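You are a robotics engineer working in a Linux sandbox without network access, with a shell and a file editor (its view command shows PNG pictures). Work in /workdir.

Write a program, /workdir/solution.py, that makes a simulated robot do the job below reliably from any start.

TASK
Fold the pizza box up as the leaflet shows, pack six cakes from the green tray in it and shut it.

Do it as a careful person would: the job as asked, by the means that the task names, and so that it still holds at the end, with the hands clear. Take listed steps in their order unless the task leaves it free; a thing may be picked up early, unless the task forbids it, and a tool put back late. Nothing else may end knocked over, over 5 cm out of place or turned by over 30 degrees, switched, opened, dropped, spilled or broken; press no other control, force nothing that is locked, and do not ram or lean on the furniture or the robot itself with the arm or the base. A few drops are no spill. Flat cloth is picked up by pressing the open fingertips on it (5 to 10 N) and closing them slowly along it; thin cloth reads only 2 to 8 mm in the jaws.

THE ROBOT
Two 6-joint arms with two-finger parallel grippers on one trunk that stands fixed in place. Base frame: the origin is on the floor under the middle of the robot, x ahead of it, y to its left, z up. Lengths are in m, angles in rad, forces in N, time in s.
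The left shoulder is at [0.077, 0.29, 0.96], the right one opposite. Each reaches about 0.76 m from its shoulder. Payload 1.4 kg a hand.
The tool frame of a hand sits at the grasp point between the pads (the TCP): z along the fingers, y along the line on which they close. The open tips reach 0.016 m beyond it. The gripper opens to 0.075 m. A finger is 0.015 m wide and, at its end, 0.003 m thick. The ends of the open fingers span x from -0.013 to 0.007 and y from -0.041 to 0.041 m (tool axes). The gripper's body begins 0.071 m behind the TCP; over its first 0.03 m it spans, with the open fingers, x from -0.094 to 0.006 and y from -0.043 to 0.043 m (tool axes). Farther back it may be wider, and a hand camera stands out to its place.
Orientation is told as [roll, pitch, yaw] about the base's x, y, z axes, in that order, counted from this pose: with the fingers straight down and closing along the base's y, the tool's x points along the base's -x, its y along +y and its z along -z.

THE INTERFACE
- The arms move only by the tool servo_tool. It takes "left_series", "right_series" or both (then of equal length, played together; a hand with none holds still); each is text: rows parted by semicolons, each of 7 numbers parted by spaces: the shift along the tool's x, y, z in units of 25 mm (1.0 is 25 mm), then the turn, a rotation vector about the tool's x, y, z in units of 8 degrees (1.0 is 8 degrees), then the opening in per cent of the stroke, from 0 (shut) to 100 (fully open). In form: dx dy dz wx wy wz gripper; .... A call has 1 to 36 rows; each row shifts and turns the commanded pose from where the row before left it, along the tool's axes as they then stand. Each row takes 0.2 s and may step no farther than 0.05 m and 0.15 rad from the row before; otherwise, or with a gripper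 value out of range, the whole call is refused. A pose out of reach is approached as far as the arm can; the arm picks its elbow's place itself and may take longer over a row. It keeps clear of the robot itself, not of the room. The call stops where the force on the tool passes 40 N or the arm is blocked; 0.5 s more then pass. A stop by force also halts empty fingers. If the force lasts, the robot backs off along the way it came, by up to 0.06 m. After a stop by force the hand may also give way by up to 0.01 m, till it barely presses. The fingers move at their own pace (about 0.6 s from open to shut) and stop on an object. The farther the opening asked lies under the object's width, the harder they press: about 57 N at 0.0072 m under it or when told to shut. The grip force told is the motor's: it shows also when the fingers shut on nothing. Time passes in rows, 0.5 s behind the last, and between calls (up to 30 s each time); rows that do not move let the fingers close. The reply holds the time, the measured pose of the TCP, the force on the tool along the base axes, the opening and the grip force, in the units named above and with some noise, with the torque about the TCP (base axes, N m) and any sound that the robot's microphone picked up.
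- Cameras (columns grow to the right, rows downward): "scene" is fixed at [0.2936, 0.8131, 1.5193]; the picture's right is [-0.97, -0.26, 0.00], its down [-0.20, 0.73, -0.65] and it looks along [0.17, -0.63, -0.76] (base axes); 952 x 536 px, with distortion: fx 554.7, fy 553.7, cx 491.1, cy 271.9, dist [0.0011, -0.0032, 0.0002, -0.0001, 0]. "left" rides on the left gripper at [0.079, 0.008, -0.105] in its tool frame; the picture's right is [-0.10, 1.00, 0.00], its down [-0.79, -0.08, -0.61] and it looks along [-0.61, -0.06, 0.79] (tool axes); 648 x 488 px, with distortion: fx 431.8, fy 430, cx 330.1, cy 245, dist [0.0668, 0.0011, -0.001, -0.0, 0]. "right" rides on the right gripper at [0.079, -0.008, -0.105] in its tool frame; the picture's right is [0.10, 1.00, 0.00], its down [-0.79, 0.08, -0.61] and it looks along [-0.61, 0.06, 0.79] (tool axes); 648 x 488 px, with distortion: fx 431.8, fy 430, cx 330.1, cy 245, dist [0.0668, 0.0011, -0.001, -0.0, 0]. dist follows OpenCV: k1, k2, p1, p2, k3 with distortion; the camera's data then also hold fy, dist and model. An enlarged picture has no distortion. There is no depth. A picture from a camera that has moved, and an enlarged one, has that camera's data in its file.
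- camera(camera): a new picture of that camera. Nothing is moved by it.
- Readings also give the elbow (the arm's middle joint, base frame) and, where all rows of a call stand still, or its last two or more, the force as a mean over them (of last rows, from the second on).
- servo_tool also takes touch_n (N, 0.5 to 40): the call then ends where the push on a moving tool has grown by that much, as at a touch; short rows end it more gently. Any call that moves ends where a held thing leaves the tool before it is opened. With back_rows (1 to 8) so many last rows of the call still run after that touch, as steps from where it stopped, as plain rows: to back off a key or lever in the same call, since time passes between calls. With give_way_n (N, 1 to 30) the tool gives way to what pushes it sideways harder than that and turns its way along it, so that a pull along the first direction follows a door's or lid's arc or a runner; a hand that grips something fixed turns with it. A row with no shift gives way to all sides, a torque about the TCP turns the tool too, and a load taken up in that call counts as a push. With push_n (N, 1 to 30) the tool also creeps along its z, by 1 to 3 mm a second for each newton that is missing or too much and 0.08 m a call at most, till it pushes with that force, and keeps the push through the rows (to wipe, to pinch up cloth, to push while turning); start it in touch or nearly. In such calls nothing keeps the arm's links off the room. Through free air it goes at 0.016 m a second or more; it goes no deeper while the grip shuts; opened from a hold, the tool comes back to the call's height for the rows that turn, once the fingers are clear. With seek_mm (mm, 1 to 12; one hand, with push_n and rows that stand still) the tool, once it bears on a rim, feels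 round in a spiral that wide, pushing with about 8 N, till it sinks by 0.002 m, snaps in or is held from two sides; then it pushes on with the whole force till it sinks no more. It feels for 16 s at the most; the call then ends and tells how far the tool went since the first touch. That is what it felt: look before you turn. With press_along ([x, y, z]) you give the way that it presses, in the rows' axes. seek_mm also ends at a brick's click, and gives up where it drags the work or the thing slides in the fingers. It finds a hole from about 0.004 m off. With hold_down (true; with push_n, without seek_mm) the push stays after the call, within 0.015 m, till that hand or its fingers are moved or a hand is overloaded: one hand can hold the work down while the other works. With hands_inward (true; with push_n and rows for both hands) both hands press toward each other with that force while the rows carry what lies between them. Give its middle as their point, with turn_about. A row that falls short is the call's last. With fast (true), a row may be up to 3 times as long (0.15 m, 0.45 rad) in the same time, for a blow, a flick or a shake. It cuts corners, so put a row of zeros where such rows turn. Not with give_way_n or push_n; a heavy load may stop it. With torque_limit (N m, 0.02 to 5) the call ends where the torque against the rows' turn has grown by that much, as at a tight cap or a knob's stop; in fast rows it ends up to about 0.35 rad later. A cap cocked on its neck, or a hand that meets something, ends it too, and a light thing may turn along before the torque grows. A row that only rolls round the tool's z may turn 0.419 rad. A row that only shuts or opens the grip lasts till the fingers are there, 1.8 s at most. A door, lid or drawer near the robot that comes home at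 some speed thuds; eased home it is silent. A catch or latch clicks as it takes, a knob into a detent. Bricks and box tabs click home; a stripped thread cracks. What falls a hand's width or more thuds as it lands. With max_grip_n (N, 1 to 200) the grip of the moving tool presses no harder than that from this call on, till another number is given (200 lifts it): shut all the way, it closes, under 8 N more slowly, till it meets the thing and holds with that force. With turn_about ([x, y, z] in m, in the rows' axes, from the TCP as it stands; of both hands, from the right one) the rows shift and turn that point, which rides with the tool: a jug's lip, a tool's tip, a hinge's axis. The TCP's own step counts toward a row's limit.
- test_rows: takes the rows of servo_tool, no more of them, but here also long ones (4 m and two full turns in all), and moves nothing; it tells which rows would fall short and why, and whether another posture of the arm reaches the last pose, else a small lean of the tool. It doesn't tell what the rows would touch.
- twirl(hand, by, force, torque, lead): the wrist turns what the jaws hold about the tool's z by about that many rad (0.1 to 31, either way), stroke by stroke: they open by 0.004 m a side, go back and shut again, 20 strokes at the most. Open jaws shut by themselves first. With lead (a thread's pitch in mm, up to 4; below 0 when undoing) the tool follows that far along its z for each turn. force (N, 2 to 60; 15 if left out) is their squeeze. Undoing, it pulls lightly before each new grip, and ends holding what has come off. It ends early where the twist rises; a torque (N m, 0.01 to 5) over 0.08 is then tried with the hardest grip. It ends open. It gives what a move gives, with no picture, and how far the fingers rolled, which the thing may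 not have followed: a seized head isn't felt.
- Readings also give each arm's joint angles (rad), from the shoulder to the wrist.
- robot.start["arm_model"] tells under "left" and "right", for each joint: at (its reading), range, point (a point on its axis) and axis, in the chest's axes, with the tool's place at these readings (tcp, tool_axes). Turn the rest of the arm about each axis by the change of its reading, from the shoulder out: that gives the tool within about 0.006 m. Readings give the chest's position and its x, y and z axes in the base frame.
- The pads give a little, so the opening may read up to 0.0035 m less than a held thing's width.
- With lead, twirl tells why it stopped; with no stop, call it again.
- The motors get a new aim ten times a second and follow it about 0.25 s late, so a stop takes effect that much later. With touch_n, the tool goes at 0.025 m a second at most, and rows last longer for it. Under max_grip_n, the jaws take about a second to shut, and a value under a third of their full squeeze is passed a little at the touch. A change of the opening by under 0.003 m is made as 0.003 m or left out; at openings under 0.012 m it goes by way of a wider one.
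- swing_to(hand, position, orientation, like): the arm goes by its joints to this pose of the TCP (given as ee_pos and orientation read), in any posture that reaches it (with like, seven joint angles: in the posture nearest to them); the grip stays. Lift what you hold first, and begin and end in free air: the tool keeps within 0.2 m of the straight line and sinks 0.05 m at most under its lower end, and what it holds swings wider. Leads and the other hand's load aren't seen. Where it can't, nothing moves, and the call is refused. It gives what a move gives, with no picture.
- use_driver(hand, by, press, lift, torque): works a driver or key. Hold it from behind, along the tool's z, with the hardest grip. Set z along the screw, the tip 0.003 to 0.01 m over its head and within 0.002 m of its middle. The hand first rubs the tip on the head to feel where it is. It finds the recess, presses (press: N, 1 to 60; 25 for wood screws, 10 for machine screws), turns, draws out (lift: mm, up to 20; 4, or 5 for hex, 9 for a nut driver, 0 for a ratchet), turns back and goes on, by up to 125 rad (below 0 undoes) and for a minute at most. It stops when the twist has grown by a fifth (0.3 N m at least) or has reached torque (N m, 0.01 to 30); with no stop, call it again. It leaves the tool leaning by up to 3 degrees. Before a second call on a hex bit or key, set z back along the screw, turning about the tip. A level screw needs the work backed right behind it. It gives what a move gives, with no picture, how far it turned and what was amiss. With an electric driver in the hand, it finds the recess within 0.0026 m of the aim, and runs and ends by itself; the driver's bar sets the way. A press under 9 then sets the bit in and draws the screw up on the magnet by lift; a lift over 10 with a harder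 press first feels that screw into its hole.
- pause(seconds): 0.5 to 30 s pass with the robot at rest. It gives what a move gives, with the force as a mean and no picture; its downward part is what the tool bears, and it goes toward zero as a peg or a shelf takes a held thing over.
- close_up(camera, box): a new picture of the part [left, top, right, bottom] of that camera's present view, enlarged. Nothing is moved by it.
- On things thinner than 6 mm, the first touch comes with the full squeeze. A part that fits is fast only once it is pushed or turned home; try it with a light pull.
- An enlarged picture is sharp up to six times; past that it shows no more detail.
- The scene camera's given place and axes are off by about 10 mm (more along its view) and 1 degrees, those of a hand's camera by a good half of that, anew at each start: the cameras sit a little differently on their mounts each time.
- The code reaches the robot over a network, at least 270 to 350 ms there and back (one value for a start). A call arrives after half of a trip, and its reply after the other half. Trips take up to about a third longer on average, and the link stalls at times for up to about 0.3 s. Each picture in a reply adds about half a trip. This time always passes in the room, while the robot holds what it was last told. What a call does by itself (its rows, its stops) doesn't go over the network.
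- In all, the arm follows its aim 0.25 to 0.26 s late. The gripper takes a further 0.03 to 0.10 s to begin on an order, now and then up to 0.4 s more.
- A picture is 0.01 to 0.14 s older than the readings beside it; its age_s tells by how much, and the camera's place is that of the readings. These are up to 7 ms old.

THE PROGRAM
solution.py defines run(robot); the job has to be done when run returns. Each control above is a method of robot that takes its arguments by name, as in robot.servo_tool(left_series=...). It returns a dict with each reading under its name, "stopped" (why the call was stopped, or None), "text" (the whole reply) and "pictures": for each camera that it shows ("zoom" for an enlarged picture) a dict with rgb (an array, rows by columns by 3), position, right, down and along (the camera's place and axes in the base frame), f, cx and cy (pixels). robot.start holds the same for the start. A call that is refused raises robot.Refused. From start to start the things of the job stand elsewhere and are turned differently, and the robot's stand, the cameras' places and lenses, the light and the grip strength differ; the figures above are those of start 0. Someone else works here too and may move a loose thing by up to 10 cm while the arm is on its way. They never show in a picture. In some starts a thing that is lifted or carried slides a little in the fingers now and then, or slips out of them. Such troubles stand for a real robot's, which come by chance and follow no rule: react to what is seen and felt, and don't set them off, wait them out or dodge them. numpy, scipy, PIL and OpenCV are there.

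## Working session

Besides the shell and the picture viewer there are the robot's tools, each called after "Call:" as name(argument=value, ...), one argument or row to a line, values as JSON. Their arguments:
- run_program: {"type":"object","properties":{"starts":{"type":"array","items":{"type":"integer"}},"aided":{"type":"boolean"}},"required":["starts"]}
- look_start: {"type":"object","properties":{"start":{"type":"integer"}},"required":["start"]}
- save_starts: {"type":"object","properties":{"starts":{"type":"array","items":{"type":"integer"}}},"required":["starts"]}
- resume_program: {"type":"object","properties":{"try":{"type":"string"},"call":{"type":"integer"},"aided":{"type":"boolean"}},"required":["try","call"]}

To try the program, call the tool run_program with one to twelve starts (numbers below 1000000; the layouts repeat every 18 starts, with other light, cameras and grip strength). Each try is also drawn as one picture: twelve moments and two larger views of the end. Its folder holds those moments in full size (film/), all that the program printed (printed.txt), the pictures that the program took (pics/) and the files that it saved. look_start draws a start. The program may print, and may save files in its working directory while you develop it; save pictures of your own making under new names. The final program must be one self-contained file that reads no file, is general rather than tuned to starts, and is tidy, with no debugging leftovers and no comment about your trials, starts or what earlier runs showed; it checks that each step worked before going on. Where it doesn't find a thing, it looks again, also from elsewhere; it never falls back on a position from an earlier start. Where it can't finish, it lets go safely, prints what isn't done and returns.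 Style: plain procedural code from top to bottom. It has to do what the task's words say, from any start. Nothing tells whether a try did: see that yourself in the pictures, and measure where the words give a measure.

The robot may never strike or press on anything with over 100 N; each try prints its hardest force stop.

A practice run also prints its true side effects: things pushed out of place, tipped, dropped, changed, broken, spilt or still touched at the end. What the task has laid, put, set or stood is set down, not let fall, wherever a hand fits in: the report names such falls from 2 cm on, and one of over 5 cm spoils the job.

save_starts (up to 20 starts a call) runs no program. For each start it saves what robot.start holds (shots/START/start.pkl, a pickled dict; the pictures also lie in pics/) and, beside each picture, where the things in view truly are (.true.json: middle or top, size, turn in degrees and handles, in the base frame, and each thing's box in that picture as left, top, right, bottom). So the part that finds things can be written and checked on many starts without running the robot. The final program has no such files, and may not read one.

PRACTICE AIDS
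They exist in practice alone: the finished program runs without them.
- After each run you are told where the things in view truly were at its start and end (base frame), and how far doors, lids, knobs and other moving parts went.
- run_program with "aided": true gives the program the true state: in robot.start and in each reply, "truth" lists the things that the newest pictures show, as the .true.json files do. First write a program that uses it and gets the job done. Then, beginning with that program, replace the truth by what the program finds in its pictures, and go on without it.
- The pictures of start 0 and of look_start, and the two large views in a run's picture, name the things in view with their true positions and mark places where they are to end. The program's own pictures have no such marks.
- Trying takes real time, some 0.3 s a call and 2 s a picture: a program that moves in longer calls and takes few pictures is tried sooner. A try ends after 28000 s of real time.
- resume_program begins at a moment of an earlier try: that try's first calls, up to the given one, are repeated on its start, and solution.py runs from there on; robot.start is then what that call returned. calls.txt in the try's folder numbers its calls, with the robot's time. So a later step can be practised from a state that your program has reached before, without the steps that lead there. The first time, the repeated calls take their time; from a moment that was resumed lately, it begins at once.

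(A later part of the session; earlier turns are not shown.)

Call:
run_program(
  starts=[3,6,13],
  aided=true,
)

```text
start 3: the program ran to its end; ended at 1488 s after 598 calls; force stops 0; side effects: none; picture: runs/074_start3/film.png
truly, at the start (base frame, m): pizza box middle [0.435, 0.186, 0.741], turned 6.0 degrees; cake middle [0.452, -0.251, 0.758], turned -1.0 degrees; pizza box inside top [0.435, 0.188, 0.743], turned 6.0 degrees; cake middle [0.454, -0.173, 0.758], turned -1.0 degrees; cake middle [0.376, -0.093, 0.758], turned -1.0 degrees; cake middle [0.374, -0.171, 0.758], turned -1.0 degrees; cake middle [0.372, -0.249, 0.758], turned -1.0 degrees; cake middle [0.456, -0.095, 0.758], turned -1.0 degrees; green tray middle [0.414, -0.172, 0.747], turned -1.0 degrees; pizza box left front ear middle [0.32, 0.066, 0.741], turned to -0.0 degrees (shut 90.0, open 0.0); pizza box left side middle [0.308, 0.173, 0.741], turned to 0.0 degrees (shut 90.0, open 0.0); pizza box front wall middle [0.446, 0.08, 0.741], turned to -0.0 degrees (shut 90.0, open 0.0); pizza box wall top middle [0.449, 0.051, 0.741], turned to -0.0 degrees (shut 90.0, open 0.0); pizza box left back ear middle [0.297, 0.279, 0.741], turned to 0.0 degrees (shut 90.0, open 0.0); pizza box inner wall middle [0.452, 0.023, 0.741], turned to -0.0 degrees (shut 90.0, open 0.0); pizza box back wall middle [0.424, 0.293, 0.741], turned to -0.0 degrees (shut 90.0, open 0.0)
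truly, at the end (base frame, m): pizza box middle [0.373, 0.168, 0.741], turned 12.0 degrees; cake middle [0.452, -0.251, 0.758], turned -1.0 degrees; pizza box inside top [0.372, 0.169, 0.743], turned 12.0 degrees; cake middle [0.454, -0.173, 0.758], turned -1.0 degrees; cake middle [0.376, -0.093, 0.758], turned -1.0 degrees; cake middle [0.374, -0.171, 0.758], turned -1.0 degrees; cake middle [0.372, -0.249, 0.758], turned -1.0 degrees; cake middle [0.456, -0.095, 0.758], turned -1.0 degrees; pizza box lid flap middle [0.34, 0.324, 0.936], turned to 0.4 degrees (shut 90.0, open 0.0); pizza box left lid wing middle [0.23, 0.283, 0.844], turned to 0.7 degrees (shut 90.0, open 0.0); pizza box lid middle [0.344, 0.306, 0.84], turned to 51.3 degrees (shut 90.0, open 0.0); pizza box right lid wing middle [0.458, 0.33, 0.844], turned to 0.8 degrees (shut 90.0, open 0.0); green tray middle [0.414, -0.172, 0.747], turned -1.0 degrees; pizza box back wall middle [0.352, 0.27, 0.753], turned to 27.7 degrees (shut 90.0, open 0.0); pizza box left back ear middle [0.283, 0.228, 0.77], turned to 92.0 degrees (shut 90.0, open 0.0); pizza box right back ear middle [0.432, 0.265, 0.771], turned to 78.9 degrees (shut 90.0, open 0.0)
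truly, parts that move: pizza box left front ear turns from 90 (shut) to 0 (open) degrees: -0 at the start, -31.1 to 138.8 on the way, 82.8 at the end; pizza box left side turns from 90 (shut) to 0 (open) degrees: 0 at the start, 0 to 147.6 on the way, 84.1 at the end; pizza box front wall turns from 90 (shut) to 0 (open) degrees: -0 at the start, -2.4 to 95 on the way, 16 at the end; pizza box wall top turns from 90 (shut) to 0 (open) degrees: -0 at the start, -0.3 to 80.7 on the way, 36.3 at the end; pizza box left back ear turns from 90 (shut) to 0 (open) degrees: 0 at the start, -14.3 to 155.7 on the way, 92 at the end; pizza box inner wall turns from 90 (shut) to 0 (open) degrees: -0 at the start, -0 to 124.8 on the way, 59.3 at the end; pizza box back wall turns from 90 (shut) to 0 (open) degrees: -0 at the start, -1.9 to 69.2 on the way, 27.7 at the end; pizza box right side turns from 90 (shut) to 0 (open) degrees: 0 at the start, 0 to 147.2 on the way, 81.4 at the end
fold in the wings and the lid flap ['OVERRIDE front wall', 'AGAIN rolling over the front wall', 'OVERRIDE front wall', 'AGAIN rolling over the front wall', 'OVERRIDE front wall', 'AGAIN rolling over the front wall', 'OVERRIDE look', 'TROUBLE the front wall is not in the fingers'] 25

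start 6: the program ran to its end; ended at 1671 s after 654 calls; force stops 0; side effects: none; picture: runs/074_start6/film.png
truly, at the start (base frame, m): pizza box middle [0.46, 0.164, 0.741], turned 18.0 degrees; cake middle [0.414, -0.158, 0.758], turned 97.0 degrees; pizza box inside top [0.46, 0.165, 0.743], turned 18.0 degrees; cake middle [0.337, -0.168, 0.758], turned 97.0 degrees; cake middle [0.347, -0.248, 0.758], turned 97.0 degrees; cake middle [0.492, -0.149, 0.758], turned 97.0 degrees; cake middle [0.425, -0.238, 0.758], turned 97.0 degrees; cake middle [0.502, -0.228, 0.758], turned 97.0 degrees; pizza box left front ear middle [0.372, 0.023, 0.741], turned to -0.0 degrees (shut 90.0, open 0.0); pizza box left side middle [0.339, 0.125, 0.741], turned to 0.0 degrees (shut 90.0, open 0.0); green tray middle [0.42, -0.198, 0.747], turned 97.0 degrees; pizza box left back ear middle [0.307, 0.227, 0.741], turned to 0.0 degrees (shut 90.0, open 0.0); pizza box front wall middle [0.493, 0.062, 0.741], turned to -0.0 degrees (shut 90.0, open 0.0); pizza box wall top middle [0.501, 0.034, 0.741], turned to -0.0 degrees (shut 90.0, open 0.0); pizza box inner wall middle [0.51, 0.007, 0.741], turned to -0.0 degrees (shut 90.0, open 0.0); pizza box back wall middle [0.428, 0.266, 0.741], turned to -0.0 degrees (shut 90.0, open 0.0)
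truly, at the end (base frame, m): green tray middle [0.42, -0.198, 0.747], turned 97.0 degrees; pizza box back wall middle [0.389, 0.194, 0.767], turned to 87.5 degrees (shut 90.0, open 0.0)
truly, parts that move: pizza box left front ear turns from 90 (shut) to 0 (open) degrees: -0 at the start, -28.2 to 139.2 on the way, 89.6 at the end; pizza box left side turns from 90 (shut) to 0 (open) degrees: 0 at the start, 0 to 147 on the way, 89.2 at the end; pizza box left back ear turns from 90 (shut) to 0 (open) degrees: 0 at the start, -12.5 to 152.2 on the way, 89.6 at the end; pizza box front wall turns from 90 (shut) to 0 (open) degrees: -0 at the start, -3.4 to 92.5 on the way, 89.6 at the end; pizza box wall top turns from 90 (shut) to 0 (open) degrees: -0 at the start, -0.1 to 96.7 on the way, 77.4 at the end; pizza box inner wall turns from 90 (shut) to 0 (open) degrees: -0 at the start, -0 to 111.5 on the way, 101.6 at the end; pizza box back wall turns from 90 (shut) to 0 (open) degrees: -0 at the start, -1.7 to 90.5 on the way, 87.5 at the end; pizza box right side turns from 90 (shut) to 0 (open) degrees: 0 at the start, 0 to 147.3 on the way, 89.2 at the end
DONE ['AGAIN folding the near side', 'AGAIN folding the front wall', 'AGAIN folding the near wing', 'OVERRIDE far wing', 'OVERRIDE lid flap'] 5

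start 13: the program ran to its end; ended at 400 s after 162 calls; force stops 0; side effects: none; picture: runs/074_start13/film.png
truly, at the start (base frame, m): pizza box middle [0.354, 0.139, 0.741], turned -16.0 degrees; cake middle [0.415, -0.194, 0.758], turned 158.0 degrees; pizza box inside top [0.355, 0.141, 0.743], turned -16.0 degrees; cake middle [0.312, -0.238, 0.758], turned 158.0 degrees; cake middle [0.358, -0.34, 0.758], turned 158.0 degrees; cake middle [0.387, -0.267, 0.758], turned 158.0 degrees; cake middle [0.284, -0.31, 0.758], turned 158.0 degrees; cake middle [0.341, -0.165, 0.758], turned 158.0 degrees; pizza box wall top middle [0.316, 0.008, 0.741], turned to -0.0 degrees (shut 90.0, open 0.0); pizza box front wall middle [0.324, 0.036, 0.741], turned to -0.0 degrees (shut 90.0, open 0.0); pizza box inner wall middle [0.308, -0.019, 0.741], turned to -0.0 degrees (shut 90.0, open 0.0); green tray middle [0.35, -0.252, 0.747], turned 158.0 degrees; pizza box left front ear middle [0.202, 0.072, 0.741], turned to -0.0 degrees (shut 90.0, open 0.0); pizza box left side middle [0.232, 0.175, 0.741], turned to 0.0 degrees (shut 90.0, open 0.0); pizza box right front ear middle [0.446, 0.0, 0.741], turned to -0.0 degrees (shut 90.0, open 0.0); pizza box right side middle [0.476, 0.104, 0.741], turned to 0.0 degrees (shut 90.0, open 0.0)
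truly, at the end (base frame, m): pizza box middle [0.276, 0.232, 0.742], turned -9.0 degrees; cake middle [0.415, -0.194, 0.758], turned 158.0 degrees; pizza box inside top [0.276, 0.234, 0.743], turned -9.0 degrees; cake middle [0.312, -0.238, 0.758], turned 158.0 degrees; cake middle [0.358, -0.34, 0.758], turned 158.0 degrees; cake middle [0.387, -0.267, 0.758], turned 158.0 degrees; cake middle [0.284, -0.31, 0.758], turned 158.0 degrees; cake middle [0.341, -0.165, 0.758], turned 158.0 degrees; green tray middle [0.35, -0.252, 0.747], turned 158.0 degrees; pizza box left lid wing middle [0.192, 0.46, 0.742], turned to 0.6 degrees (shut 90.0, open 0.0); pizza box lid flap middle [0.322, 0.535, 0.742], turned to 0.3 degrees (shut 90.0, open 0.0); pizza box lid middle [0.307, 0.439, 0.742], turned to 0.0 degrees (shut 90.0, open 0.0); pizza box left back ear middle [0.166, 0.357, 0.742], turned to 0.2 degrees (shut 90.0, open 0.0); pizza box back wall middle [0.292, 0.338, 0.742], turned to -0.0 degrees (shut 90.0, open 0.0); pizza box right lid wing middle [0.423, 0.425, 0.742], turned to 0.2 degrees (shut 90.0, open 0.0); pizza box right back ear middle [0.417, 0.319, 0.742], turned to 0.2 degrees (shut 90.0, open 0.0)
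truly, parts that move: pizza box wall top turns from 90 (shut) to 0 (open) degrees: -0 at the start, -0 to -0 on the way, 0 at the end; pizza box front wall turns from 90 (shut) to 0 (open) degrees: -0 at the start, -0 to 0.1 on the way, -0 at the end; pizza box inner wall turns from 90 (shut) to 0 (open) degrees: -0 at the start, -0 to -0 on the way, 0 at the end; pizza box left front ear turns from 90 (shut) to 0 (open) degrees: -0 at the start, -0 to -0 on the way, -0 at the end; pizza box left side turns from 90 (shut) to 0 (open) degrees: 0 at the start, 0 to 0.3 on the way, 0.2 at the end; pizza box right front ear turns from 90 (shut) to 0 (open) degrees: -0 at the start, -0 to -0 on the way, 0 at the end; pizza box right side turns from 90 (shut) to 0 (open) degrees: 0 at the start, 0 to 0.2 on the way, -0 at the end; pizza box back wall turns from 90 (shut) to 0 (open) degrees: -0 at the start, -0.1 to -0 on the way, -0 at the end
fold up the sides ['AGAIN folding the near side', 'OVERRIDE near side', 'AGAIN folding the near side', 'TROUBLE no arm reaches there', 'AGAIN folding the near side', 'TROUBLE no arm reaches there', 'TROUBLE final folding the near side'] 7
```

```bash
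cd /workdir; cut -c1-190 runs/074_start6/dbg.txt | grep -v '^roll\|^sq\|^table\|^edge\|^off\|^dwell' | head -190
```

```text
calibrated left 8 0.99 [  0.   2. -22. -68. -22. -21.  -0.   0.   2.  -3.   9.   3.   2.  -1.  14.]
calibrated right 7 0.98 [  1.  -5.  -2.  20. -34.  -1.  23.  -0.   0.   1.   0.  -3.   9.   4.  -6.]
bearings box [478. 160.  18.] edge 0.254 gauge [18. -4. -0.]
  cakes 6 of 6 [(-1, -1), (-2, -1), (-3, 0), (-2, -2), (-2, -2), (-4, 0)] in []
=== bring [425. 220.  16.] 0.144 -> 0.033 try 0 t=79 call 35 real 74 cpu 11
plan left [0.0] m0.66 | hold [ -40 -110] lean15 m0.32 apart121 card22 F-18
  look 0.92 [147, 137] err [ 1.4  0.7 -0.4] [0.1 1.2 0.4] [ 1.9  0.5 -0.9]
dragged to [425. 220.  16.] t=101 box 410,224,13/0  | [-64 245   4] d[10 -2  1] r[-1 -3 -1] F[ 3 -5  7] g0 | [-86 -19   2] d[-3  4 -1] r[0 0 1] F[-1 -4  6] g0
locate () [0.94]
  seen [429. 225.  13.] err [2.  4.2 0.5] 
=== folding the near side try 0 t=116 call 52 real 107 cpu 13
plan left [-0.015, 1.0, -6.0, -1.0] m0.19 | hold [-119  -60] lean0 m0.28 apart93 card21 F-18
  look 0.89 [87, 119] err [1.4 0.9 0.7] [-1.8  0.8  0.9] [ 1.   0.5 -2.8]
carried [213 139] F[5 1] t=147 box 394,221,14/32 FS=5 NS=32 FW=2
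broken r255
locate ('near side',) [0.96]
  seen [427. 225.  14.] err [ 0.5  4.1 -0.5] NS 9/9
=== folding the far side try 0 t=168 call 70 real 153 cpu 17
plan right [-0.045, -1.0, -30.0, -1.0] m0.30 | hold [119 -35] lean15 m0.28 apart54 card16 F-18
  look 0.76 [35, 154] err [-0.4  3.7 -0.5] [-1.7 -0.  -0.4] [ 1.9 -0.3 -0.5]
carried [206 138] F[ 6 -1] t=200 box 423,228,14/30 FS=30 NS=24
broken r247
locate ('far side',) [0.94]
  seen [430. 224.  14.] err [ 2.8  2.8 -0.2] FS 8/8
=== folding the near side try 0 t=222 call 89 real 203 cpu 19
plan right [-0.045, -1.0, -24.0] m0.23 | hold [ 55 -10] lean30 m0.40 apart64 card15 F-18
  look 0.86 [75, 152] err [ 0.7  3.2 -0.2] [ 0.1  2.  -1.2] [ 2.2 -0.6 -0.7]
reached 177 F15 [-42   3] F[4 6] t=253 
locate ('near side',) [0.96]
  seen [426. 225.  14.] err [-0.3  4.3 -0.3] NS 13/13
=== folding the near side try 1 t=272 call 107 real 246 cpu 23
AGAIN folding the near side
plan right [-0.045, -1.0, -24.0] m0.23 | hold [ 55 -10] lean33 m0.93 apart46 card18 F-18
  look 0.90 [90, 148] err [-1.   3.7 -0.3] [ 0.4  2.2 -1.3] [ 1.  -0.2 -0.5]
reached 146 F15 [-39  26] F[ 5 11] t=309 
locate ('near side',) [0.89]
  seen [430. 224.  14.] err [ 3.   3.3 -0.4] NS 87/86 NFE 0/-12 NBE 0/-12
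=== folding the far side try 0 t=327 call 129 real 289 cpu 26
plan left [-0.015, 1.0, -24.0] m0.34 | hold [-55 -60] lean28 m0.36 apart81 card6 F-11
  look 0.82 [86, 170] err [2.5 1.5 0.1] [0.1 0.6 0.4] [ 1.7  1.  -1.3]
reached 145 F15 [-40  27] F[ 4 12] t=362 
locate ('far side',) [0.8]
  seen [427. 225.  15.] err [1.6 3.1 0.2] FS 87/86 FFE 0/-14 NFE 0/-12 FBE 0/-14 NBE 0/-12
=== bring [395. 220.  15.] 0.036 -> 0.000 try 0 t=384 call 150 real 336 cpu 30
plan left [0.0] m0.44 | hold [-40 -20] lean28 m0.27 apart74 card21 F-12
  look 0.81 [125, 213] err [1.7 3.2 0.5] [0.8 0.5 0.3] [-0.1  1.4  0. ]
dragged to [395. 220.  15.] t=408 box 382,221,15/0 NBE=-12 | [-69 165   4] d[12 -1  1] r[-1 -3 -1] F[4 1 7] g0 | [-82 -14   5] d[0 1 2] r[ 0 -1  0] F[5 1 6] g0
locate () [0.82]
  seen [403. 221.  15.] err [ 2.9  3.8 -0.5] FFE 0/-14 NFE 0/-12 FBE 0/-14 NBE 0/-12
=== folding the near front ear try 0 t=428 call 168 real 369 cpu 32
plan left ['near front ear', 0.0, 140.0, 0.0] m0.45 | hold [  30 -170] lean40 m0.45 apart78 card13 F-15
  look 0.68 [84, 247] err [ 1.2  0.9 -0.7] [ 0.1  1.6 -2.4] [ 1.2  1.1 -0.8]
grip t=447 NFE=-0 | [-105 -111   24] d[-2  1 -2] r[ 0 -1  0] F[0 1 2] g2
peak t=452 box 382,221,15/1 NFE=139 IW=2 FW=-3 | [-82 -53  27] d[-1  0  0] r[ 0 -1  0] F[ 0 -2 -2] g2 | [  27 -164   -1] d[-6  3 -4] r[0 1 0] F[ 0 -2 15] g0
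locate ('near front ear', 'near side') [0.85]
  seen [402. 221.  15.] err [ 2.2  3.4 -0.5] NS 87/86 FFE 0/-14 NFE 83/83 FBE 0/-14 NBE 0/-12
=== folding the far front ear try 0 t=492 call 192 real 423 cpu 34
plan left ['far front ear', 12.0, 140.0, 0.0] m0.15 | hold [ -70 -170] lean31 m1.18 apart94 card13 F-16
  look 0.81 [107, 235] err [ 1.2  1.2 -0.4] [-2.6 -0.4 -1.1] [ 2.7  2.  -2.1]
grip t=515 box 383,222,15/0 FFE=12 NFE=83 FW=-0 FS=88 | [  92 -119   25] d[-2  0 -2] r[-1 -1  0] F[ 3 -1  0] g2
peak t=520 box 383,222,15/1 FFE=137 FW=-3 | [ 74 -51  27] d[-2 -5 -1] r[-1 -1  3] F[-1 -1  2] g2 | [ -76 -170   -2] d[-7 -2 -5] r[0 0 1] F[-1  0 16] g0
locate ('far front ear', 'far side') [0.86]
  seen [405. 220.  15.] err [ 4.5  1.8 -0.1] FS 85/87 FFE 86/81 FBE 0/-13 NBE 0/-12
=== folding the front wall try 0 t=561 call 216 real 481 cpu 37
plan left ['near', 0.055, 1.0, -30.0] m0.39 | hold [  0 -99] lean40 m0.34 apart79 card13 F-14
  look 0.69 [205, 205] err [ 2.8  2.  -0.7] [ 1.1 -0.3 -0.7] [ 0.9 -0.1 -0.2]
grip t=581 box 383,222,15/0 FW=0 NBE=-8 FFE=81 | [-105   58   30] d[-2  3 -2] r[0 0 0] F[0 1 2] g2
  >> stopped in row 6 (left hand): the held thing left the tool; the commanded pose is now the measured one
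tipped t=587 FS=87 | [-100   -5  114] d[ 3 -8  2] r[-1 -1  0] F[-1  1  0] g0
locate ('front wall',) [0.74]
  seen [393. 217.  15.] err [-4.3  0.3 -0.4] FW 2/0 NS 87/69 FFE 86/81 FBE 0/-13 NBE 0/-9
=== folding the front wall try 1 t=607 call 235 real 516 cpu 40
AGAIN folding the front wall
plan left ['near', 0.055, 1.0, -30.0] m0.35 | hold [  0 -99] lean40 m0.42 apart76 card11 F-15
  look 0.66 [181, 206] err [-3.8 -2.6 -0.6] [-2.1 -1.1 -0.2] [-0.6 -0.6 -1.8]
grip t=627 box 379,222,16/0  | [-103   55   31] d[ 0  0 -1] r[0 0 0] F[1 1 1] g2
tipped t=631 box 384,203,15/41 FW=41 BW=-2 | [-102    4  113] d[1 2 1] r[1 0 0] F[-1  4 -3] g2
locate ('front wall',) [0.87]
  seen [401. 220.  15.] err [4.6 1.9 0.3] FW 9/8 FFE 86/81 FBE 0/-13 NBE 0/-9
=== folding the front wall try 0 t=650 call 253 real 551 cpu 42
plan right [0.0, 1.0, 30.0] m0.23 | hold [40 25] lean21 m1.11 apart51 card16 F-18
  look 0.84 [170, 144] err [4.2 0.3 0.2] [ 1.4 -1.1 -0.7] [1.6 1.3 0.5]
reached 92 F2 [-4 91] F[4 1] t=676 IW=6 WT=7 FS=82 FW=87 NFE=89 FFE=89 NS=84
locate ('front wall',) [0.86]
  seen [395. 221.  15.] err [-1.6  3.4  0.3] FW 43/43 FBE 0/-13 NBE 0/-9
=== rolling over the front wall try 0 t=693 call 270 real 584 cpu 46
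plan right [-0.03, 1.0, 30.0] m0.27 | hold [ 0 40] lean30 m0.76 apart72 card15 F-18
  look 0.92 [222, 218] err [-1.9  4.8  0.6] [-0.2 -1.  -3.2] [-1.   3.2  0.4]
  >> stopped in row 4 (right hand): the held thing left the tool; the commanded pose is now the measured one
shut 9.0 [-4  5] F[-2  0] t=738 FW=90 IW=111
plan right [] m0.54 | hold [ 70 -77] lean30 m0.35 apart59 card21 F-18
  >> heard: click, click
slipped clicks 2 t=752 box 380,222,16/0 IW=92 WT=89
locate ('front wall',) [0.86]
  seen [403. 221.  16.] err [ 4.9  2.7 -0.4] FW 87/89 FBE 0/-13 NBE 0/-9
=== folding the near back ear try 0 t=771 call 306 real 655 cpu 52
  look 0.73 [172] err [ 4.5  2.7 -0.6] [1.1 0.4 0.9]
taken (0.06, -1, 40) t=789 box 379,228,16/0  | [ 64 -75  26] d[ 4  3 -1] r[0 0 0] F[-3 -3  0] g9
moved to [440. 116.   0.] t=793 box 415,128,1/1  | [ 60 -73  23] d[ 0  5 -4] r[1 0 1] F[1 1 6] g9
plan left [0.0, 156.0, 0.0, 12.0] m0.22 | hold [ 60 -78] lean40 m0.77 apart19 card-6 F-8
locate () [0.81]
  seen [439. 120.   2.] err [ 5.9 -3.1  0.9] FBE 0/-13 NBE 0/-9
  look 0.66 [88] err [ 6.3 -1.1  1. ] [-0.  -1.6 -0.7]
grip t=808 box 416,127,1/1 NBE=-1 | [-105  116   25] d[-2  2 -1] r[ 1 -1 -1] F[ 2 -2  0] g2
peak t=813 box 410,119,0/1 NBE=152 IW=94 WT=86 | [-93  39  25] d[-5 -6 -2] r[-1  0  1] F[ 2 -2 -3] g2 | [ 49 -90  14] d[ -9  -5 -13] r[ 0  2 -1] F[-2  0  6] g9
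locate ('near back ear',) [0.85]
  seen [439. 124.   3.] err [ 7.1  3.1 -0.3] WT 90/85 FBE 0/-13 NBE 96/91
=== folding the far back ear try 0 t=852 call 336 real 734 cpu 56
  look 0.87 [395] err [ 7.6  2.5 -0.2] [ 3.   1.1 -1.1]
taken (-0.06, -1, 20) t=869 box 414,128,3/0 WT=85 NBE=91 | [-60 -78  26] d[ 0  0 -1] r[0 0 0] F[-1 -1  0] g9
moved to [380. 116.  15.] t=873 box 360,120,15/1 IW=96 | [-58 -76  26] d[ 2  2 -1] r[1 0 0] F[1 1 6] g9
plan left [0.0, 156.0, 0.0, 12.0] m0.22 | hold [-60 -78] lean20 m1.12 apart62 card-4 F-8
locate () [0.82]
  seen [380. 118.  15.] err [ 3.6  1.8 -0.3] WT 90/85 IW 90/96 FBE 0/-13 NBE 96/91
  >> left hand out of reach, approached as far as the arm can: row 5 (row 5: the arm would meet the other arm; short by 0.009 m and 0.052 rad)
  >> the right forearm leant on something, up to 13 N
  look 0.86 [311] err [3.8 1.4 0.1] [ 1.4 -0.4 -2.5]
grip t=888 box 361,119,14/0 FBE=1 | [103 119  29] d[-1 -3  1] r[1 1 0] F[-3  1  2] g3
peak t=893 box 363,115,17/0 FBE=138 | [73 41 29] d[-14   3  -1] r[  1  -2 -13] F[-3  1  0] g3 | [-55 -83  26] d[ 6 -5 -1] r[-1 -1  1] F[ 5 -2  6] g9
locate ('far back ear',) [0.84]
  seen [392. 120.  14.] err [7.1 6.  0.3] WT 90/82 IW 90/97 FBE 87/82 NBE 96/91
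=== bring [420. 116.   0.] 0.068 -> 0.001 try 0 t=928 call 366 real 823 cpu 59
  look 0.77 [255] err [5.6 6.  0.1] [2.6 1.  0.5]
taken (-0.02, -1, 0) t=941 box 367,121,14/0 WT=82 IW=98 | [-22 -78  26] d[-2  0 -1] r[0 0 0] F[ 0 -1  2] g9
moved to [420. 116.   0.] t=944 box 391,121,1/0  | [-23 -78  24] d[-3  0 -3] r[0 0 1] F[-2 -1  9] g9
locate () [0.85]
  seen [415. 121.   1.] err [6.2 3.8 0.4] WT 90/81 IW 90/98 NBE 96/91
=== raising the lid try 0 t=964 call 381 real 860 cpu 61
plan left [-0.045, -1.0, -18.0, 1.0] m0.41 | hold [-40  20] lean31 m0.75 apart67 card12 F-13
  look 0.78 [91, 178] err [2.8 2.1 0.5] [1.1 1.7 0.9] [ 3.  -0.9 -1.5]
carried [ 90 174] F[ 1 -1] t=990 LF=3 BW=10
freed [213  33] F[0 1] t=993 LF=1 BW=0
swept [-67 172] F[ 1 -1] t=999 BW=10
grasped 2.2 [-18 137] F[0 2] t=1004 box 391,122,1/0 L=94
lid t=1009 BW=68 L=44 | [-41  50 177] d[ 4 -3  0] r[0 0 0] F[-1  3 -4] g2 | [-39  18  -1] d[-3 -3 -4] r[-1  1  0] F[ 1 -4 16] g0
locate ('back wall', 'lid') [0.92]
  seen [416. 124.   1.] err [7.5 4.8 0.2] WT 90/81 IW 90/98 BW 31/28 L 50/52 NBE 96/91
=== folding the near wing try 0 t=1040 call 409 real 954 cpu 64
  look 0.86 [369] err [5.6 5.1 0.5] [ 2.5  1.4 -1.2]
taken (-0.02, -1, 0) t=1057 box 390,129,2/0 WT=81 IW=100 | [-19 -75  34] d[1 3 7] r[0 1 0] F[ 0 -1  2] g9
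moved to [380. 116.  15.] t=1060 box 360,119,15/0  | [-16 -77  34] d[4 1 7] r[0 0 0] F[2 1 6] g9
plan left [12.0, 157.0, 50.069, 14.0] m0.22 | hold [-20 -78] lean0 m0.36 apart53 card-6 F-8
locate () [0.91]
  seen [378. 110.  15.] err [ 0.3 -4.5  0.4] WT 90/80 IW 90/100 NBE 96/91
  >> left hand out of reach, approached as far as the arm can: row 16 (row 16: the arm would meet the robot's body; short by 0.004 m and 0.14 rad)
  >> left hand out of reach, approached as far as the arm can: row 1 (row 1: the arm would meet the robot's body; short by 0.005 m and 0.07 rad)
  look 0.88 [217] err [ 1.2 -3.2 -0.5] [-0.3  0.7 -0.5]
  >> left hand out of reach, approached as far as the arm can: row 1 (row 1: the arm would meet the robot's body; short by 0.017 m and 0.052 rad)
  >> left hand out of reach, approached as far as the arm can: row 1 (row 1: the arm would meet the robot's body; short by 0.033 m and 0.07 rad)
  >> left hand out of reach, approached as far as the arm can: row 1 (row 1: the arm would meet the robot's body; short by 0.028 m and 0.017 rad)
  >> left hand out of reach, approached as far as the arm can: row 1 (row 1: the arm would meet the robot's body; short by 0.05 m and 0.052 rad)
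  >> left hand out of reach, approached as far as the arm can: row 1 (row 1: the arm would meet the robot's body; short by 0.025 m and 0.035 rad)
grip t=1076 box 359,119,15/0  | [-125  143  143] d[-2  4 -2] r[1 0 0] F[-1  0  1] g0
peak t=1080 L=50 | [-74 139 143] d[-1  5 -3] r[1 0 0] F[-1  0  1] g0 | [-14 -73  33] d[4 1 6] r[0 0 0] F[3 1 6] g9
locate ('near wing', 'lid') [0.94]
  seen [380. 116.  15.] err [ 5.3  3.6 -0. ] WT 90/79 IW 90/100 L 49/50 NBE 96/91 NW 2/1
=== folding the near wing try 1 t=1120 call 442 real 1035 cpu 70
AGAIN folding the near wing
  look 0.92 [447] err [5.7 5.1 0.3] [2.5 1.1 0.9]
taken (-0.06, -1, 0) t=1136 box 354,120,16/0  | [-60 -79  26] d[ 0 -1 -1] r[0 0 1] F[0 1 2] g9
moved to [410. 116.  15.] t=1139 box 385,119,16/0  | [-59 -80  25] d[ 1 -2 -2] r[0 0 1] F[-4  0  8] g9
plan left [12.0, 157.0, 34.166, 20.0] m0.21 | hold [-60 -78] lean0 m0.46 apart114 card-6 F-8
locate () [0.89]
  seen [406. 118.  16.] err [ 3.2  3.1 -0.2] WT 90/79 IW 90/101 NBE 96/91
  >> left hand out of reach, approached as far as the arm can: row 16 (row 16: the arm would meet the robot's body; short by 0.003 m and 0.14 rad)
  look 0.87 [229] err [ 0.8  3.9 -0.1] [ 0.1  1.7 -2.5]
grip t=1154 NW=15 | [-122  140  145] d[2 0 0] r[0 0 2] F[-1  1  0] g2
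peak t=1159 box 385,119,16/1 NW=156 LF=-11 L=32 | [-77 168 139] d[-5  1  0] r[-1  1  0] F[-3 -1 -2] g2 | [-54 -83  25] d[ 2 -2 -2] r[0 0 1] F[-1  0  8] g9
locate ('near wing', 'lid') [0.9]
  seen [409. 120.  17.] err [ 6.   5.5 -0.4] WT 90/79 IW 90/100 L 37/39 NBE 96/90 NW 92/94
=== folding the far wing try 0 t=1198 call 472 real 1120 cpu 76
  look 0.86 [464] err [ 5.8  4.9 -0.2] [1.7 1.4 1.2]
taken (-0.06, -1, 10) t=1214 box 383,122,17/0 IW=102 WT=79 LF=-1 | [-60 -78  24] d[ 0  0 -3] r[0 0 0] F[1 0 2] g9
moved to [410. 116.  60.] t=1220 box 386,118,60/0  | [-59 -77  21] d[ 1  1 -6] r[0 0 0] F[-4  2  8] g9
plan left [0.0, 157.0, 37.305, -20.0] m0.28 | hold [-60 -78] lean10 m0.35 apart113 card-5 F-8
locate () [0.9]
  seen [410. 113.  61.] err [ 6.3 -1.3  0.8] WT 90/78 IW 90/102 NBE 96/90
  look 0.86 [261] err [ 7.1 -2.6  0.4] [ 1.8 -0.   0.2]
grip t=1234 box 386,118,61/0 FW=-2 | [124 172 135] d[ 0  2 -2] r[1 0 2] F[2 2 2] g2
peak t=1239 FW=153 LF=-13 L=41 | [ 69 161 139] d[-4  0 -2] r[0 2 3] F[ 1 -1  0] g2 | [-56 -73  22] d[ 1  1 -5] r[0 0 0] F[-2  1  8] g9
locate ('far wing', 'lid') [0.88]
  seen [406. 118.  62.] err [3.1 5.5 0.7] WT 90/78 IW 90/102 L 37/40 NBE 96/90 FW 83/92
OVERRIDE far wing
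=== folding the lid flap try 0 t=1273 call 500 real 1204 cpu 82
  look 0.92 [372] err [2.4 5.5 0.8] [1.7 1.4 0.3]
taken (-0.06, -1, 40) t=1290 box 386,118,62/0 LF=-1 | [-58 -78  28] d[2 0 1] r[0 0 0] F[-2  1  0] g9
moved to [440. 116.   0.] t=1296 box 416,121,1/0  | [-61 -76  26] d[-1  2 -1] r[0 1 0] F[ 0 -1  8] g9
plan left [0.0, 118.0, 14.412, 20.0] m0.22 | hold [-60 -78] lean40 m0.99 apart105 card-6 F-8
  >> the right forearm leant on something, up to 9 N
locate () [0.89]
```

View /workdir/runs/074_start6/film.png

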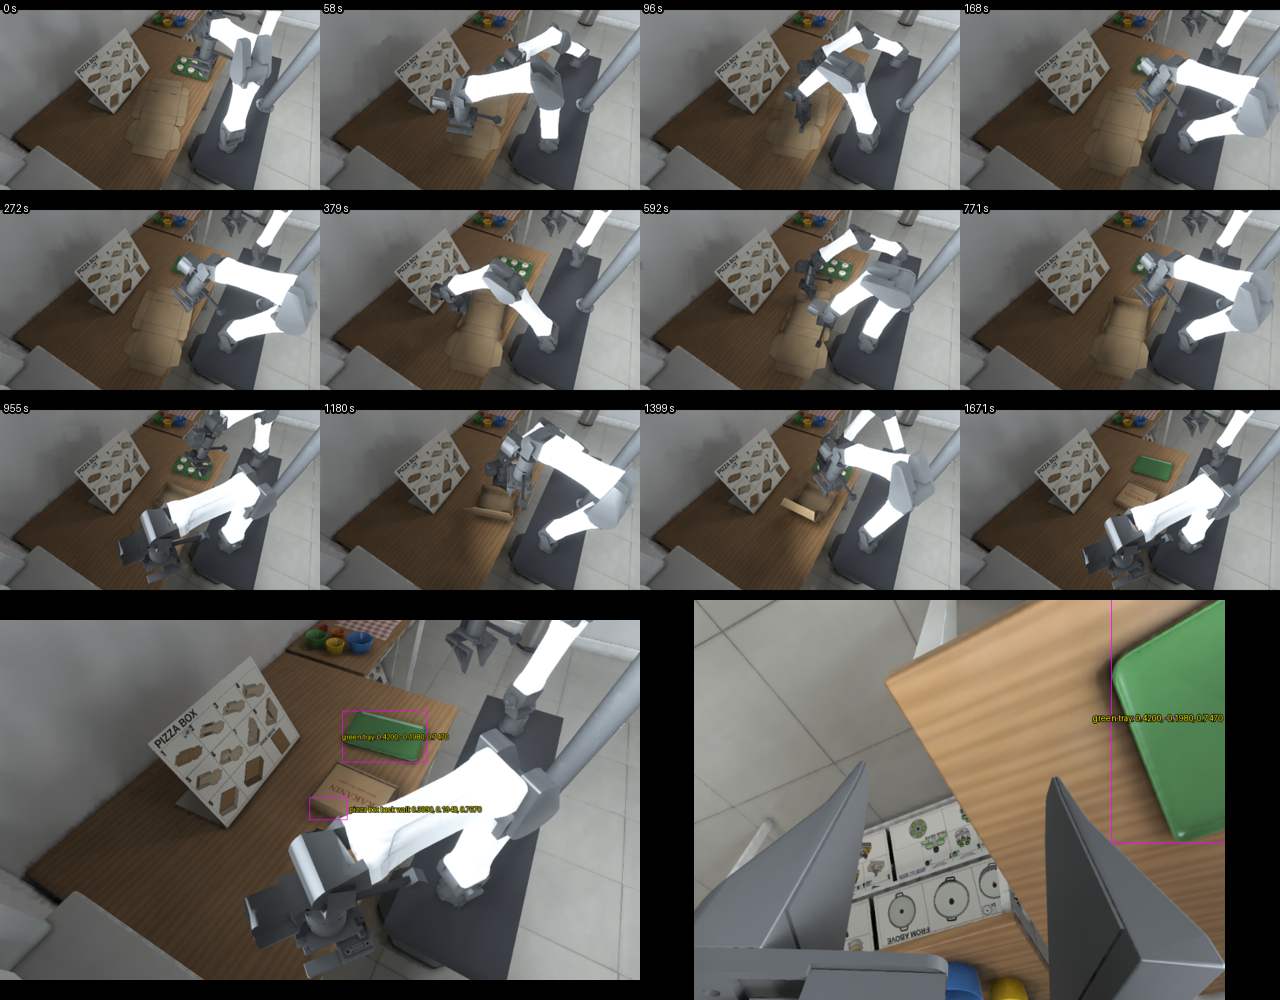

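```bash
cd /workdir; cut -c1-170 runs/074_start6/dbg.txt | sed -n '/=== folding the lid flap/,$p' | grep -v '^set\|^cake t' ; cat /tmp/mock_all.txt | cut -c1-900
```

```text
=== folding the lid flap try 0 t=1273 call 500 real 1204 cpu 82
  look 0.92 [372] err [2.4 5.5 0.8] [1.7 1.4 0.3]
taken (-0.06, -1, 40) t=1290 box 386,118,62/0 LF=-1 | [-58 -78  28] d[2 0 1] r[0 0 0] F[-2  1  0] g9
moved to [440. 116.   0.] t=1296 box 416,121,1/0  | [-61 -76  26] d[-1  2 -1] r[0 1 0] F[ 0 -1  8] g9
plan left [0.0, 118.0, 14.412, 20.0] m0.22 | hold [-60 -78] lean40 m0.99 apart105 card-6 F-8
  >> the right forearm leant on something, up to 9 N
locate () [0.89]
  seen [443. 111.   1.] err [ 9.3 -5.5 -0.1] WT 90/78 IW 90/102 NBE 96/90
  >> the right forearm leant on something, up to 7 N
  look 0.89 [189] err [ 9.7 -9.3 -0.1] [ 2.1 -0.2  2. ]
grip t=1310 L=44 FW=92 | [ 26 189 184] d[ 0 -1 -1] r[1 0 1] F[0 0 2] g2
peak t=1315 box 416,122,0/0 LF=107 | [ 25 212 142] d[-1 -5  1] r[0 0 1] F[-3  3  0] g2 | [-65 -66  26] d[-1  2 -1] r[0 0 0] F[ 2 -1  8] g9
  >> right hand out of reach, approached as far as the arm can: row 3 (row 3: the arm would meet the robot's body; short by 0.024 m and 0.0 rad)
  >> right hand out of reach, approached as far as the arm can: row 1 (row 1: the arm would meet the robot's body; short by 0.029 m and 0.017 rad)
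locate ('lid flap', 'back wall', 'lid') [0.9]
  seen [445. 119.   2.] err [10.8  4.5 -0. ] WT 90/78 IW 90/101 BW 20/19 L 40/41 LF 45/63 NBE 96/90
OVERRIDE lid flap
=== bring [420. 116.   0.] 0.032 -> 0.001 try 0 t=1357 call 530 real 1290 cpu 90
  look 0.77 [408] err [12.7  4.1  0.5] [0.7 1.2 0.4]
taken (-0.06, -1, 0) t=1371 box 416,121,2/0 LF=63 | [-59 -79  27] d[ 1 -1  0] r[0 0 0] F[1 1 2] g9
moved to [420. 116.   0.] t=1374 box 395,115,-1/0  | [-57 -80  27] d[ 3 -2  0] r[ 0 -1 -1] F[3 1 8] g9
locate () [0.88]
  seen [417. 117.  -1.] err [ 4.5  6.4 -0.1] WT 90/77 IW 90/102 NBE 96/90
=== packing the cakes try 0 t=1386 call 544 real 1311 cpu 91
cake 0.599 right [ 506. -154.] 36 0 -15
  cakes 2 of 6 [(-3, -1), (-5, -2)] in []
  cakes 1 of 6 [(-1, -1)] in [(59, 35)]
=== packing the cakes try 1 t=1415 call 556 real 1335 cpu 92
cake 0.608 right [ 353. -174.] 24 0 0
  cakes 4 of 6 [(-1, -1), (-2, -1), (-2, -2), (-2, -2)] in []
  cakes 2 of 6 [(0, 1), (0, 1)] in [(0, 30), (60, 37)]
=== packing the cakes try 2 t=1438 call 567 real 1353 cpu 93
cake 0.598 right [ 516. -233.] 18 0 0
  cakes 1 of 6 [(-2, -2)] in []
  cakes 3 of 6 [(0, 1), (0, 2), (-1, 2)] in [(0, 30), (-55, 35), (59, 39)]
=== packing the cakes try 3 t=1461 call 578 real 1371 cpu 93
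cake 0.597 right [ 364. -253.] 30 0 15
  cakes 2 of 6 [(-3, -2), (-5, -2)] in []
  cakes 4 of 6 [(1, -3), (1, -3), (2, -3), (1, -3)] in [(59, -27), (1, 26), (-53, 30), (61, 34)]
=== packing the cakes try 4 t=1485 call 589 real 1390 cpu 94
cake 0.609 right [ 430. -164.] 24 0 0
  cakes 2 of 6 [(-2, -3), (-1, -3)] in []
  cakes 5 of 6 [(-1, 0), (-1, 0), (0, -1), (0, 0), (-2, -1)] in [(0, -25), (57, -25), (0, 28), (-55, 32), (58, 35)]
=== packing the cakes try 5 t=1507 call 600 real 1407 cpu 94
cake 0.616 right [ 441. -245.] 0 0 90
  cakes 1 of 6 [(-2, -2)] in []
  cakes 3 of 6 [(-1, 2), (-1, 3), (-1, 3)] in [(-60, -25), (-4, -25), (-5, 28)]
locate ('back wall', 'lid') [0.9]
  seen [414. 112.  -1.] err [ 5.   4.1 -0.9] WT 90/77 IW 90/102 BW 19/20 L 43/41 NBE 96/87
=== shutting the lid try 0 t=1544 call 616 real 1436 cpu 96
sq [ 5. 40.] [ 0 33] F[1 0] t=1606 box 392,119,0/0 WT=77 BW=89 L=62
over t=1612 box 391,114,-1/0 BW=84 L=68 NBE=89 FBE=89 | [-7 56 65] d[ 7  0 -1] r[ 1 -1  2] F[ 2  0 -1] g75 | [ -3 -93 116] d[-3  1  3] r[ 0 -1 -1] F[-2 -1  1] g36
sq [ 3. 44.] [22 47] F[0 1] t=1615 LF=72 L=73
sq [ 2. 43.] [12 40] F[3 2] t=1618 box 391,113,-1/0 LF=89 BW=86 L=78
sq [ 1. 44.] [ 6 28] F[7 0] t=1620 box 387,113,-1/0 LF=115 BW=90
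sq [ 2. 47.] [ 4 16] F[10  7] t=1623 box 387,115,-1/0 LF=118 L=81 NBE=91
sq [ 1. 48.] [14 23] F[-1 -2] t=1625 box 386,111,-2/0 LF=93 BW=87 L=83
sq [ 1. 48.] [36 37] F[-1 -1] t=1628 
above t=1635  | [ -3 153  91] d[1 1 0] r[0 0 2] F[-2 -2  0] g75 | [  0 -43  86] d[ 0 -1 -4] r[ 0  0 -1] F[ 0 -1  0] g0
home t=1638 LF=88 L=92 | [ -3 153  91] d[1 1 0] r[0 0 2] F[-1 -1  0] g75 | [  0 -43  56] d[ 0 -1  1] r[ 0  0 -1] F[1 0 2] g0
locate ('back wall', 'lid') [0.91]
  seen [403. 116.  -2.] err [-0.4  9.7 -0.5] WT 90/77 IW 90/102 BW 90/88 L 90/92 NBE 96/90
0 t=1305 calls 417 pics 73: rolling over the front: CARD right -6 travel; near back ear: CARD right -7 travel; near back ear: CLOSE 28 leave_box; far back ear: CARD right -6 travel; far back ear: ROOM right -9 leave_box; far back ear: ROOM right 4 travel; near wing: CARD right -6 travel; far wing: CARD right -6 travel; lid flap: CLOSE 13 travel; lid flap: NEAR -3 travel; lid flap: CARD right -5 travel; lid flap: ROOM right 1 leave_box; lid flap: ROOM right 6 travel; shutting the lid: REACH left -101 travel; shutting the lid: REACH left 1 settle
1 t=842 calls 266 pics 50: near side: REACH left -63 feel_table; near side: REACH left -33 catch_edge; near side: REACH left -78 break_side; near side: REACH left -78 let_go; far side: REACH right -43 catch_edge; far side: REACH right 0 break_side; near side: LOW right 15 feel_table; near side: REACH right -102 raise_flap; near side: LOW right 16 raise_flap; far side: REACH left -43 feel_table; far side: REACH left -6 raise_flap; rolling over the front: CARD right -6 travel; near back ear: CARD right -7 travel; far back ear: CLOSE 23 travel; far back ear: NEAR 11 travel; far back ear: CARD right -5 travel; far back ear: ROOM right -8 leave_box; far back ear: ROOM right 4 travel; raising the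 lid: TROUBLE no arm reaches there  ; raising the lid: TROUBLE final raising the lid  
2 t=1340 calls 421 pics 73: rolling over the front: CARD right -6 travel; near back ear: CARD right -7 travel; far back ear: CARD right -6 travel; far back ear: ROOM right -9 leave_box; far back ear: ROOM right 4 travel; near wing: CARD right -6 travel; far wing: CARD right -6 travel; lid flap: CLOSE 15 travel; lid flap: NEAR 0 travel; lid flap: CARD right -5 travel; lid flap: ROOM right 1 leave_box; lid flap: ROOM right 2 travel; packing the cakes: ROOM right -13 travel; packing the cakes: ROOM right -1 settle; shutting the lid: TIGHT route left -6  ; shutting the lid: REACH left -54 travel
4 t=1344 calls 431 pics 75: rolling over the front: CARD right -6 travel; near back ear: CARD right -7 travel; near back ear: CLOSE 28 leave_box; far back ear: CARD right -6 travel; far back ear: ROOM right -9 leave_box; far back ear: ROOM right 4 travel; near wing: CARD right -6 travel; far wing: CARD right -6 travel; lid flap: CLOSE 11 travel; lid flap: NEAR -5 travel; lid flap: CARD right -6 travel; lid flap: ROOM right 2 leave_box; lid flap: ROOM right 7 travel
5 t=1360 calls 432 pics 75: bring [455. 220.  21.]: CLOSE 22 let_go; rolling over the front: CARD right -6 travel; near back ear: CARD right -7 travel; far back ear: CARD right -6 travel; far back ear: ROOM right -9 leave_box; far back ear: ROOM right 4 travel; near wing: CARD right -6 travel; far wing: CARD right -6 travel; lid flap: CLOSE 15 travel; lid flap: NEAR 0 travel; lid flap: CARD right -5 travel; lid flap: ROOM right 1 leave_box; lid flap: ROOM right 2 travel; shutting the lid: TIGHT route left -6  ; shutting the lid: REACH left -54 travel
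6 t=1378 calls 434 pics 75: rolling over the front: CARD right -6 travel; near back ear: CARD right -7 travel; far back ear: CARD right -6 travel; far back ear: ROOM right -9 leave_box; far back ear: ROOM right 4 travel; near wing: CARD right -6 travel; far wing: CARD right -6 travel; lid flap: CLOSE 15 travel; lid flap: NEAR -1 travel; lid flap: CARD right -5 travel; lid flap: ROOM right 1 leave_box; lid flap: ROOM right 2 travel; packing the cakes: ROOM right 6 travel; packing the cakes: ROOM right 6 settle; shutting the lid: REACH left -55 travel
7 t=1295 calls 416 pics 73: rolling over the front: CARD right -6 travel; near back ear: CARD right -7 travel; far back ear: ROOM right 4 travel; far back ear: CARD right -6 travel; far back ear: ROOM right -9 leave_box; near wing: CARD right -6 travel; far wing: CARD right -6 travel; lid flap: CLOSE 15 travel; lid flap: NEAR -1 travel; lid flap: CARD right -5 travel; lid flap: ROOM right 1 leave_box; lid flap: ROOM right 6 travel; shutting the lid: REACH left -73 travel
8 t=1344 calls 428 pics 75: near side: ROOM left -2 feel_table; near side: ROOM left 1 catch_edge; near side: ROOM left -1 break_side; near side: ROOM left -1 let_go; far side: REACH right 0 catch_edge; far side: ROOM left 0 feel_table; far side: ROOM left 5 raise_flap; rolling over the front: LOW right 19 roll_front; rolling over the front: LOW right 18 seat_tabs; rolling over the front: LOW right 18 lift; rolling over the front: LOW right 18 travel; rolling over the front: CARD right -6 travel; rolling over the front: LOW right 18 press; rolling over the front: LOW right 18 let_go; near back ear: ROOM right -6 travel; near back ear: ROOM right 6 settle; near back ear: CLOSE 3 travel; near back ear: NEAR 11 travel; near back ear: CARD right -5 travel; near back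 ear: CLOSE 3 settle; near back ear: CLOSE -1 bend_tab; near back ear: NEAR -1 bend_tab; near back ear: CLOSE 27 leave_box; far 
9 t=1339 calls 422 pics 73: rolling over the front: CARD right -6 travel; near back ear: CARD right -7 travel; far back ear: CARD right -6 travel; far back ear: ROOM right -9 leave_box; far back ear: ROOM right 4 travel; near wing: CARD right -6 travel; far wing: CARD right -6 travel; lid flap: CLOSE 15 travel; lid flap: NEAR -1 travel; lid flap: CARD right -5 travel; lid flap: ROOM right 1 leave_box; lid flap: ROOM right 2 travel; packing the cakes: ROOM right 1 travel; shutting the lid: TIGHT route left -6  ; shutting the lid: REACH left -56 travel
10 t=1314 calls 418 pics 73: rolling over the front: CARD right -6 travel; near back ear: CARD right -7 travel; far back ear: CARD right -6 travel; far back ear: ROOM right -9 leave_box; far back ear: ROOM right 4 travel; near wing: CARD right -6 travel; far wing: CARD right -6 travel; lid flap: CLOSE 15 travel; lid flap: NEAR -1 travel; lid flap: CARD right -5 travel; lid flap: ROOM right 1 leave_box; lid flap: ROOM right 6 travel; packing the cakes: ROOM right -4 travel; packing the cakes: ROOM right 8 settle; shutting the lid: REACH left -68 travel
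11 t=1291 calls 416 pics 73: rolling over the front: CARD right -6 travel; near back ear: CARD right -7 travel; far back ear: CARD right -6 travel; far back ear: ROOM right -9 leave_box; far back ear: ROOM right 4 travel; near wing: CARD right -6 travel; far wing: CARD right -6 travel; lid flap: CLOSE 11 travel; lid flap: NEAR -5 travel; lid flap: CARD right -5 travel; lid flap: ROOM right 1 leave_box; lid flap: ROOM right 5 travel; shutting the lid: REACH left -157 travel; shutting the lid: REACH left -54 settle
multiprocessing.pool.RemoteTraceback: 
"""
Traceback (most recent call last):
  File "/workdir/dev/mock.py", line 35, in one
    G,r=world(k); out=io.StringIO()
        ~~~~~^^^
  File "/workdir/dev/mock.py", line 31, in world
    a=np.radians(tray['yaw']); S['mock cakes']=[np.array([*tray['centre'][:2],.744])+G['turned']([0,0,a])@[u,v,0] for u in (-.0395,.0395) for v in (-.079,0,.079)]
                 ~~~~^^^^^^^
TypeError: 'NoneType' object is not subscriptable
"""

The above exception was the direct cause of the following exception:

Traceback (most recent call last):
  File "/workdir/dev/mock.py", line 49, in <module>
    for s in P.imap(one,eval('['+sys.argv[1]+']')): print(s,flush=True)
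             ~~~~~~^^^^^^^^^^^^^^^^^^^^^^^^^^^^^^^
TypeError: 'NoneType' object is not subscriptable
```

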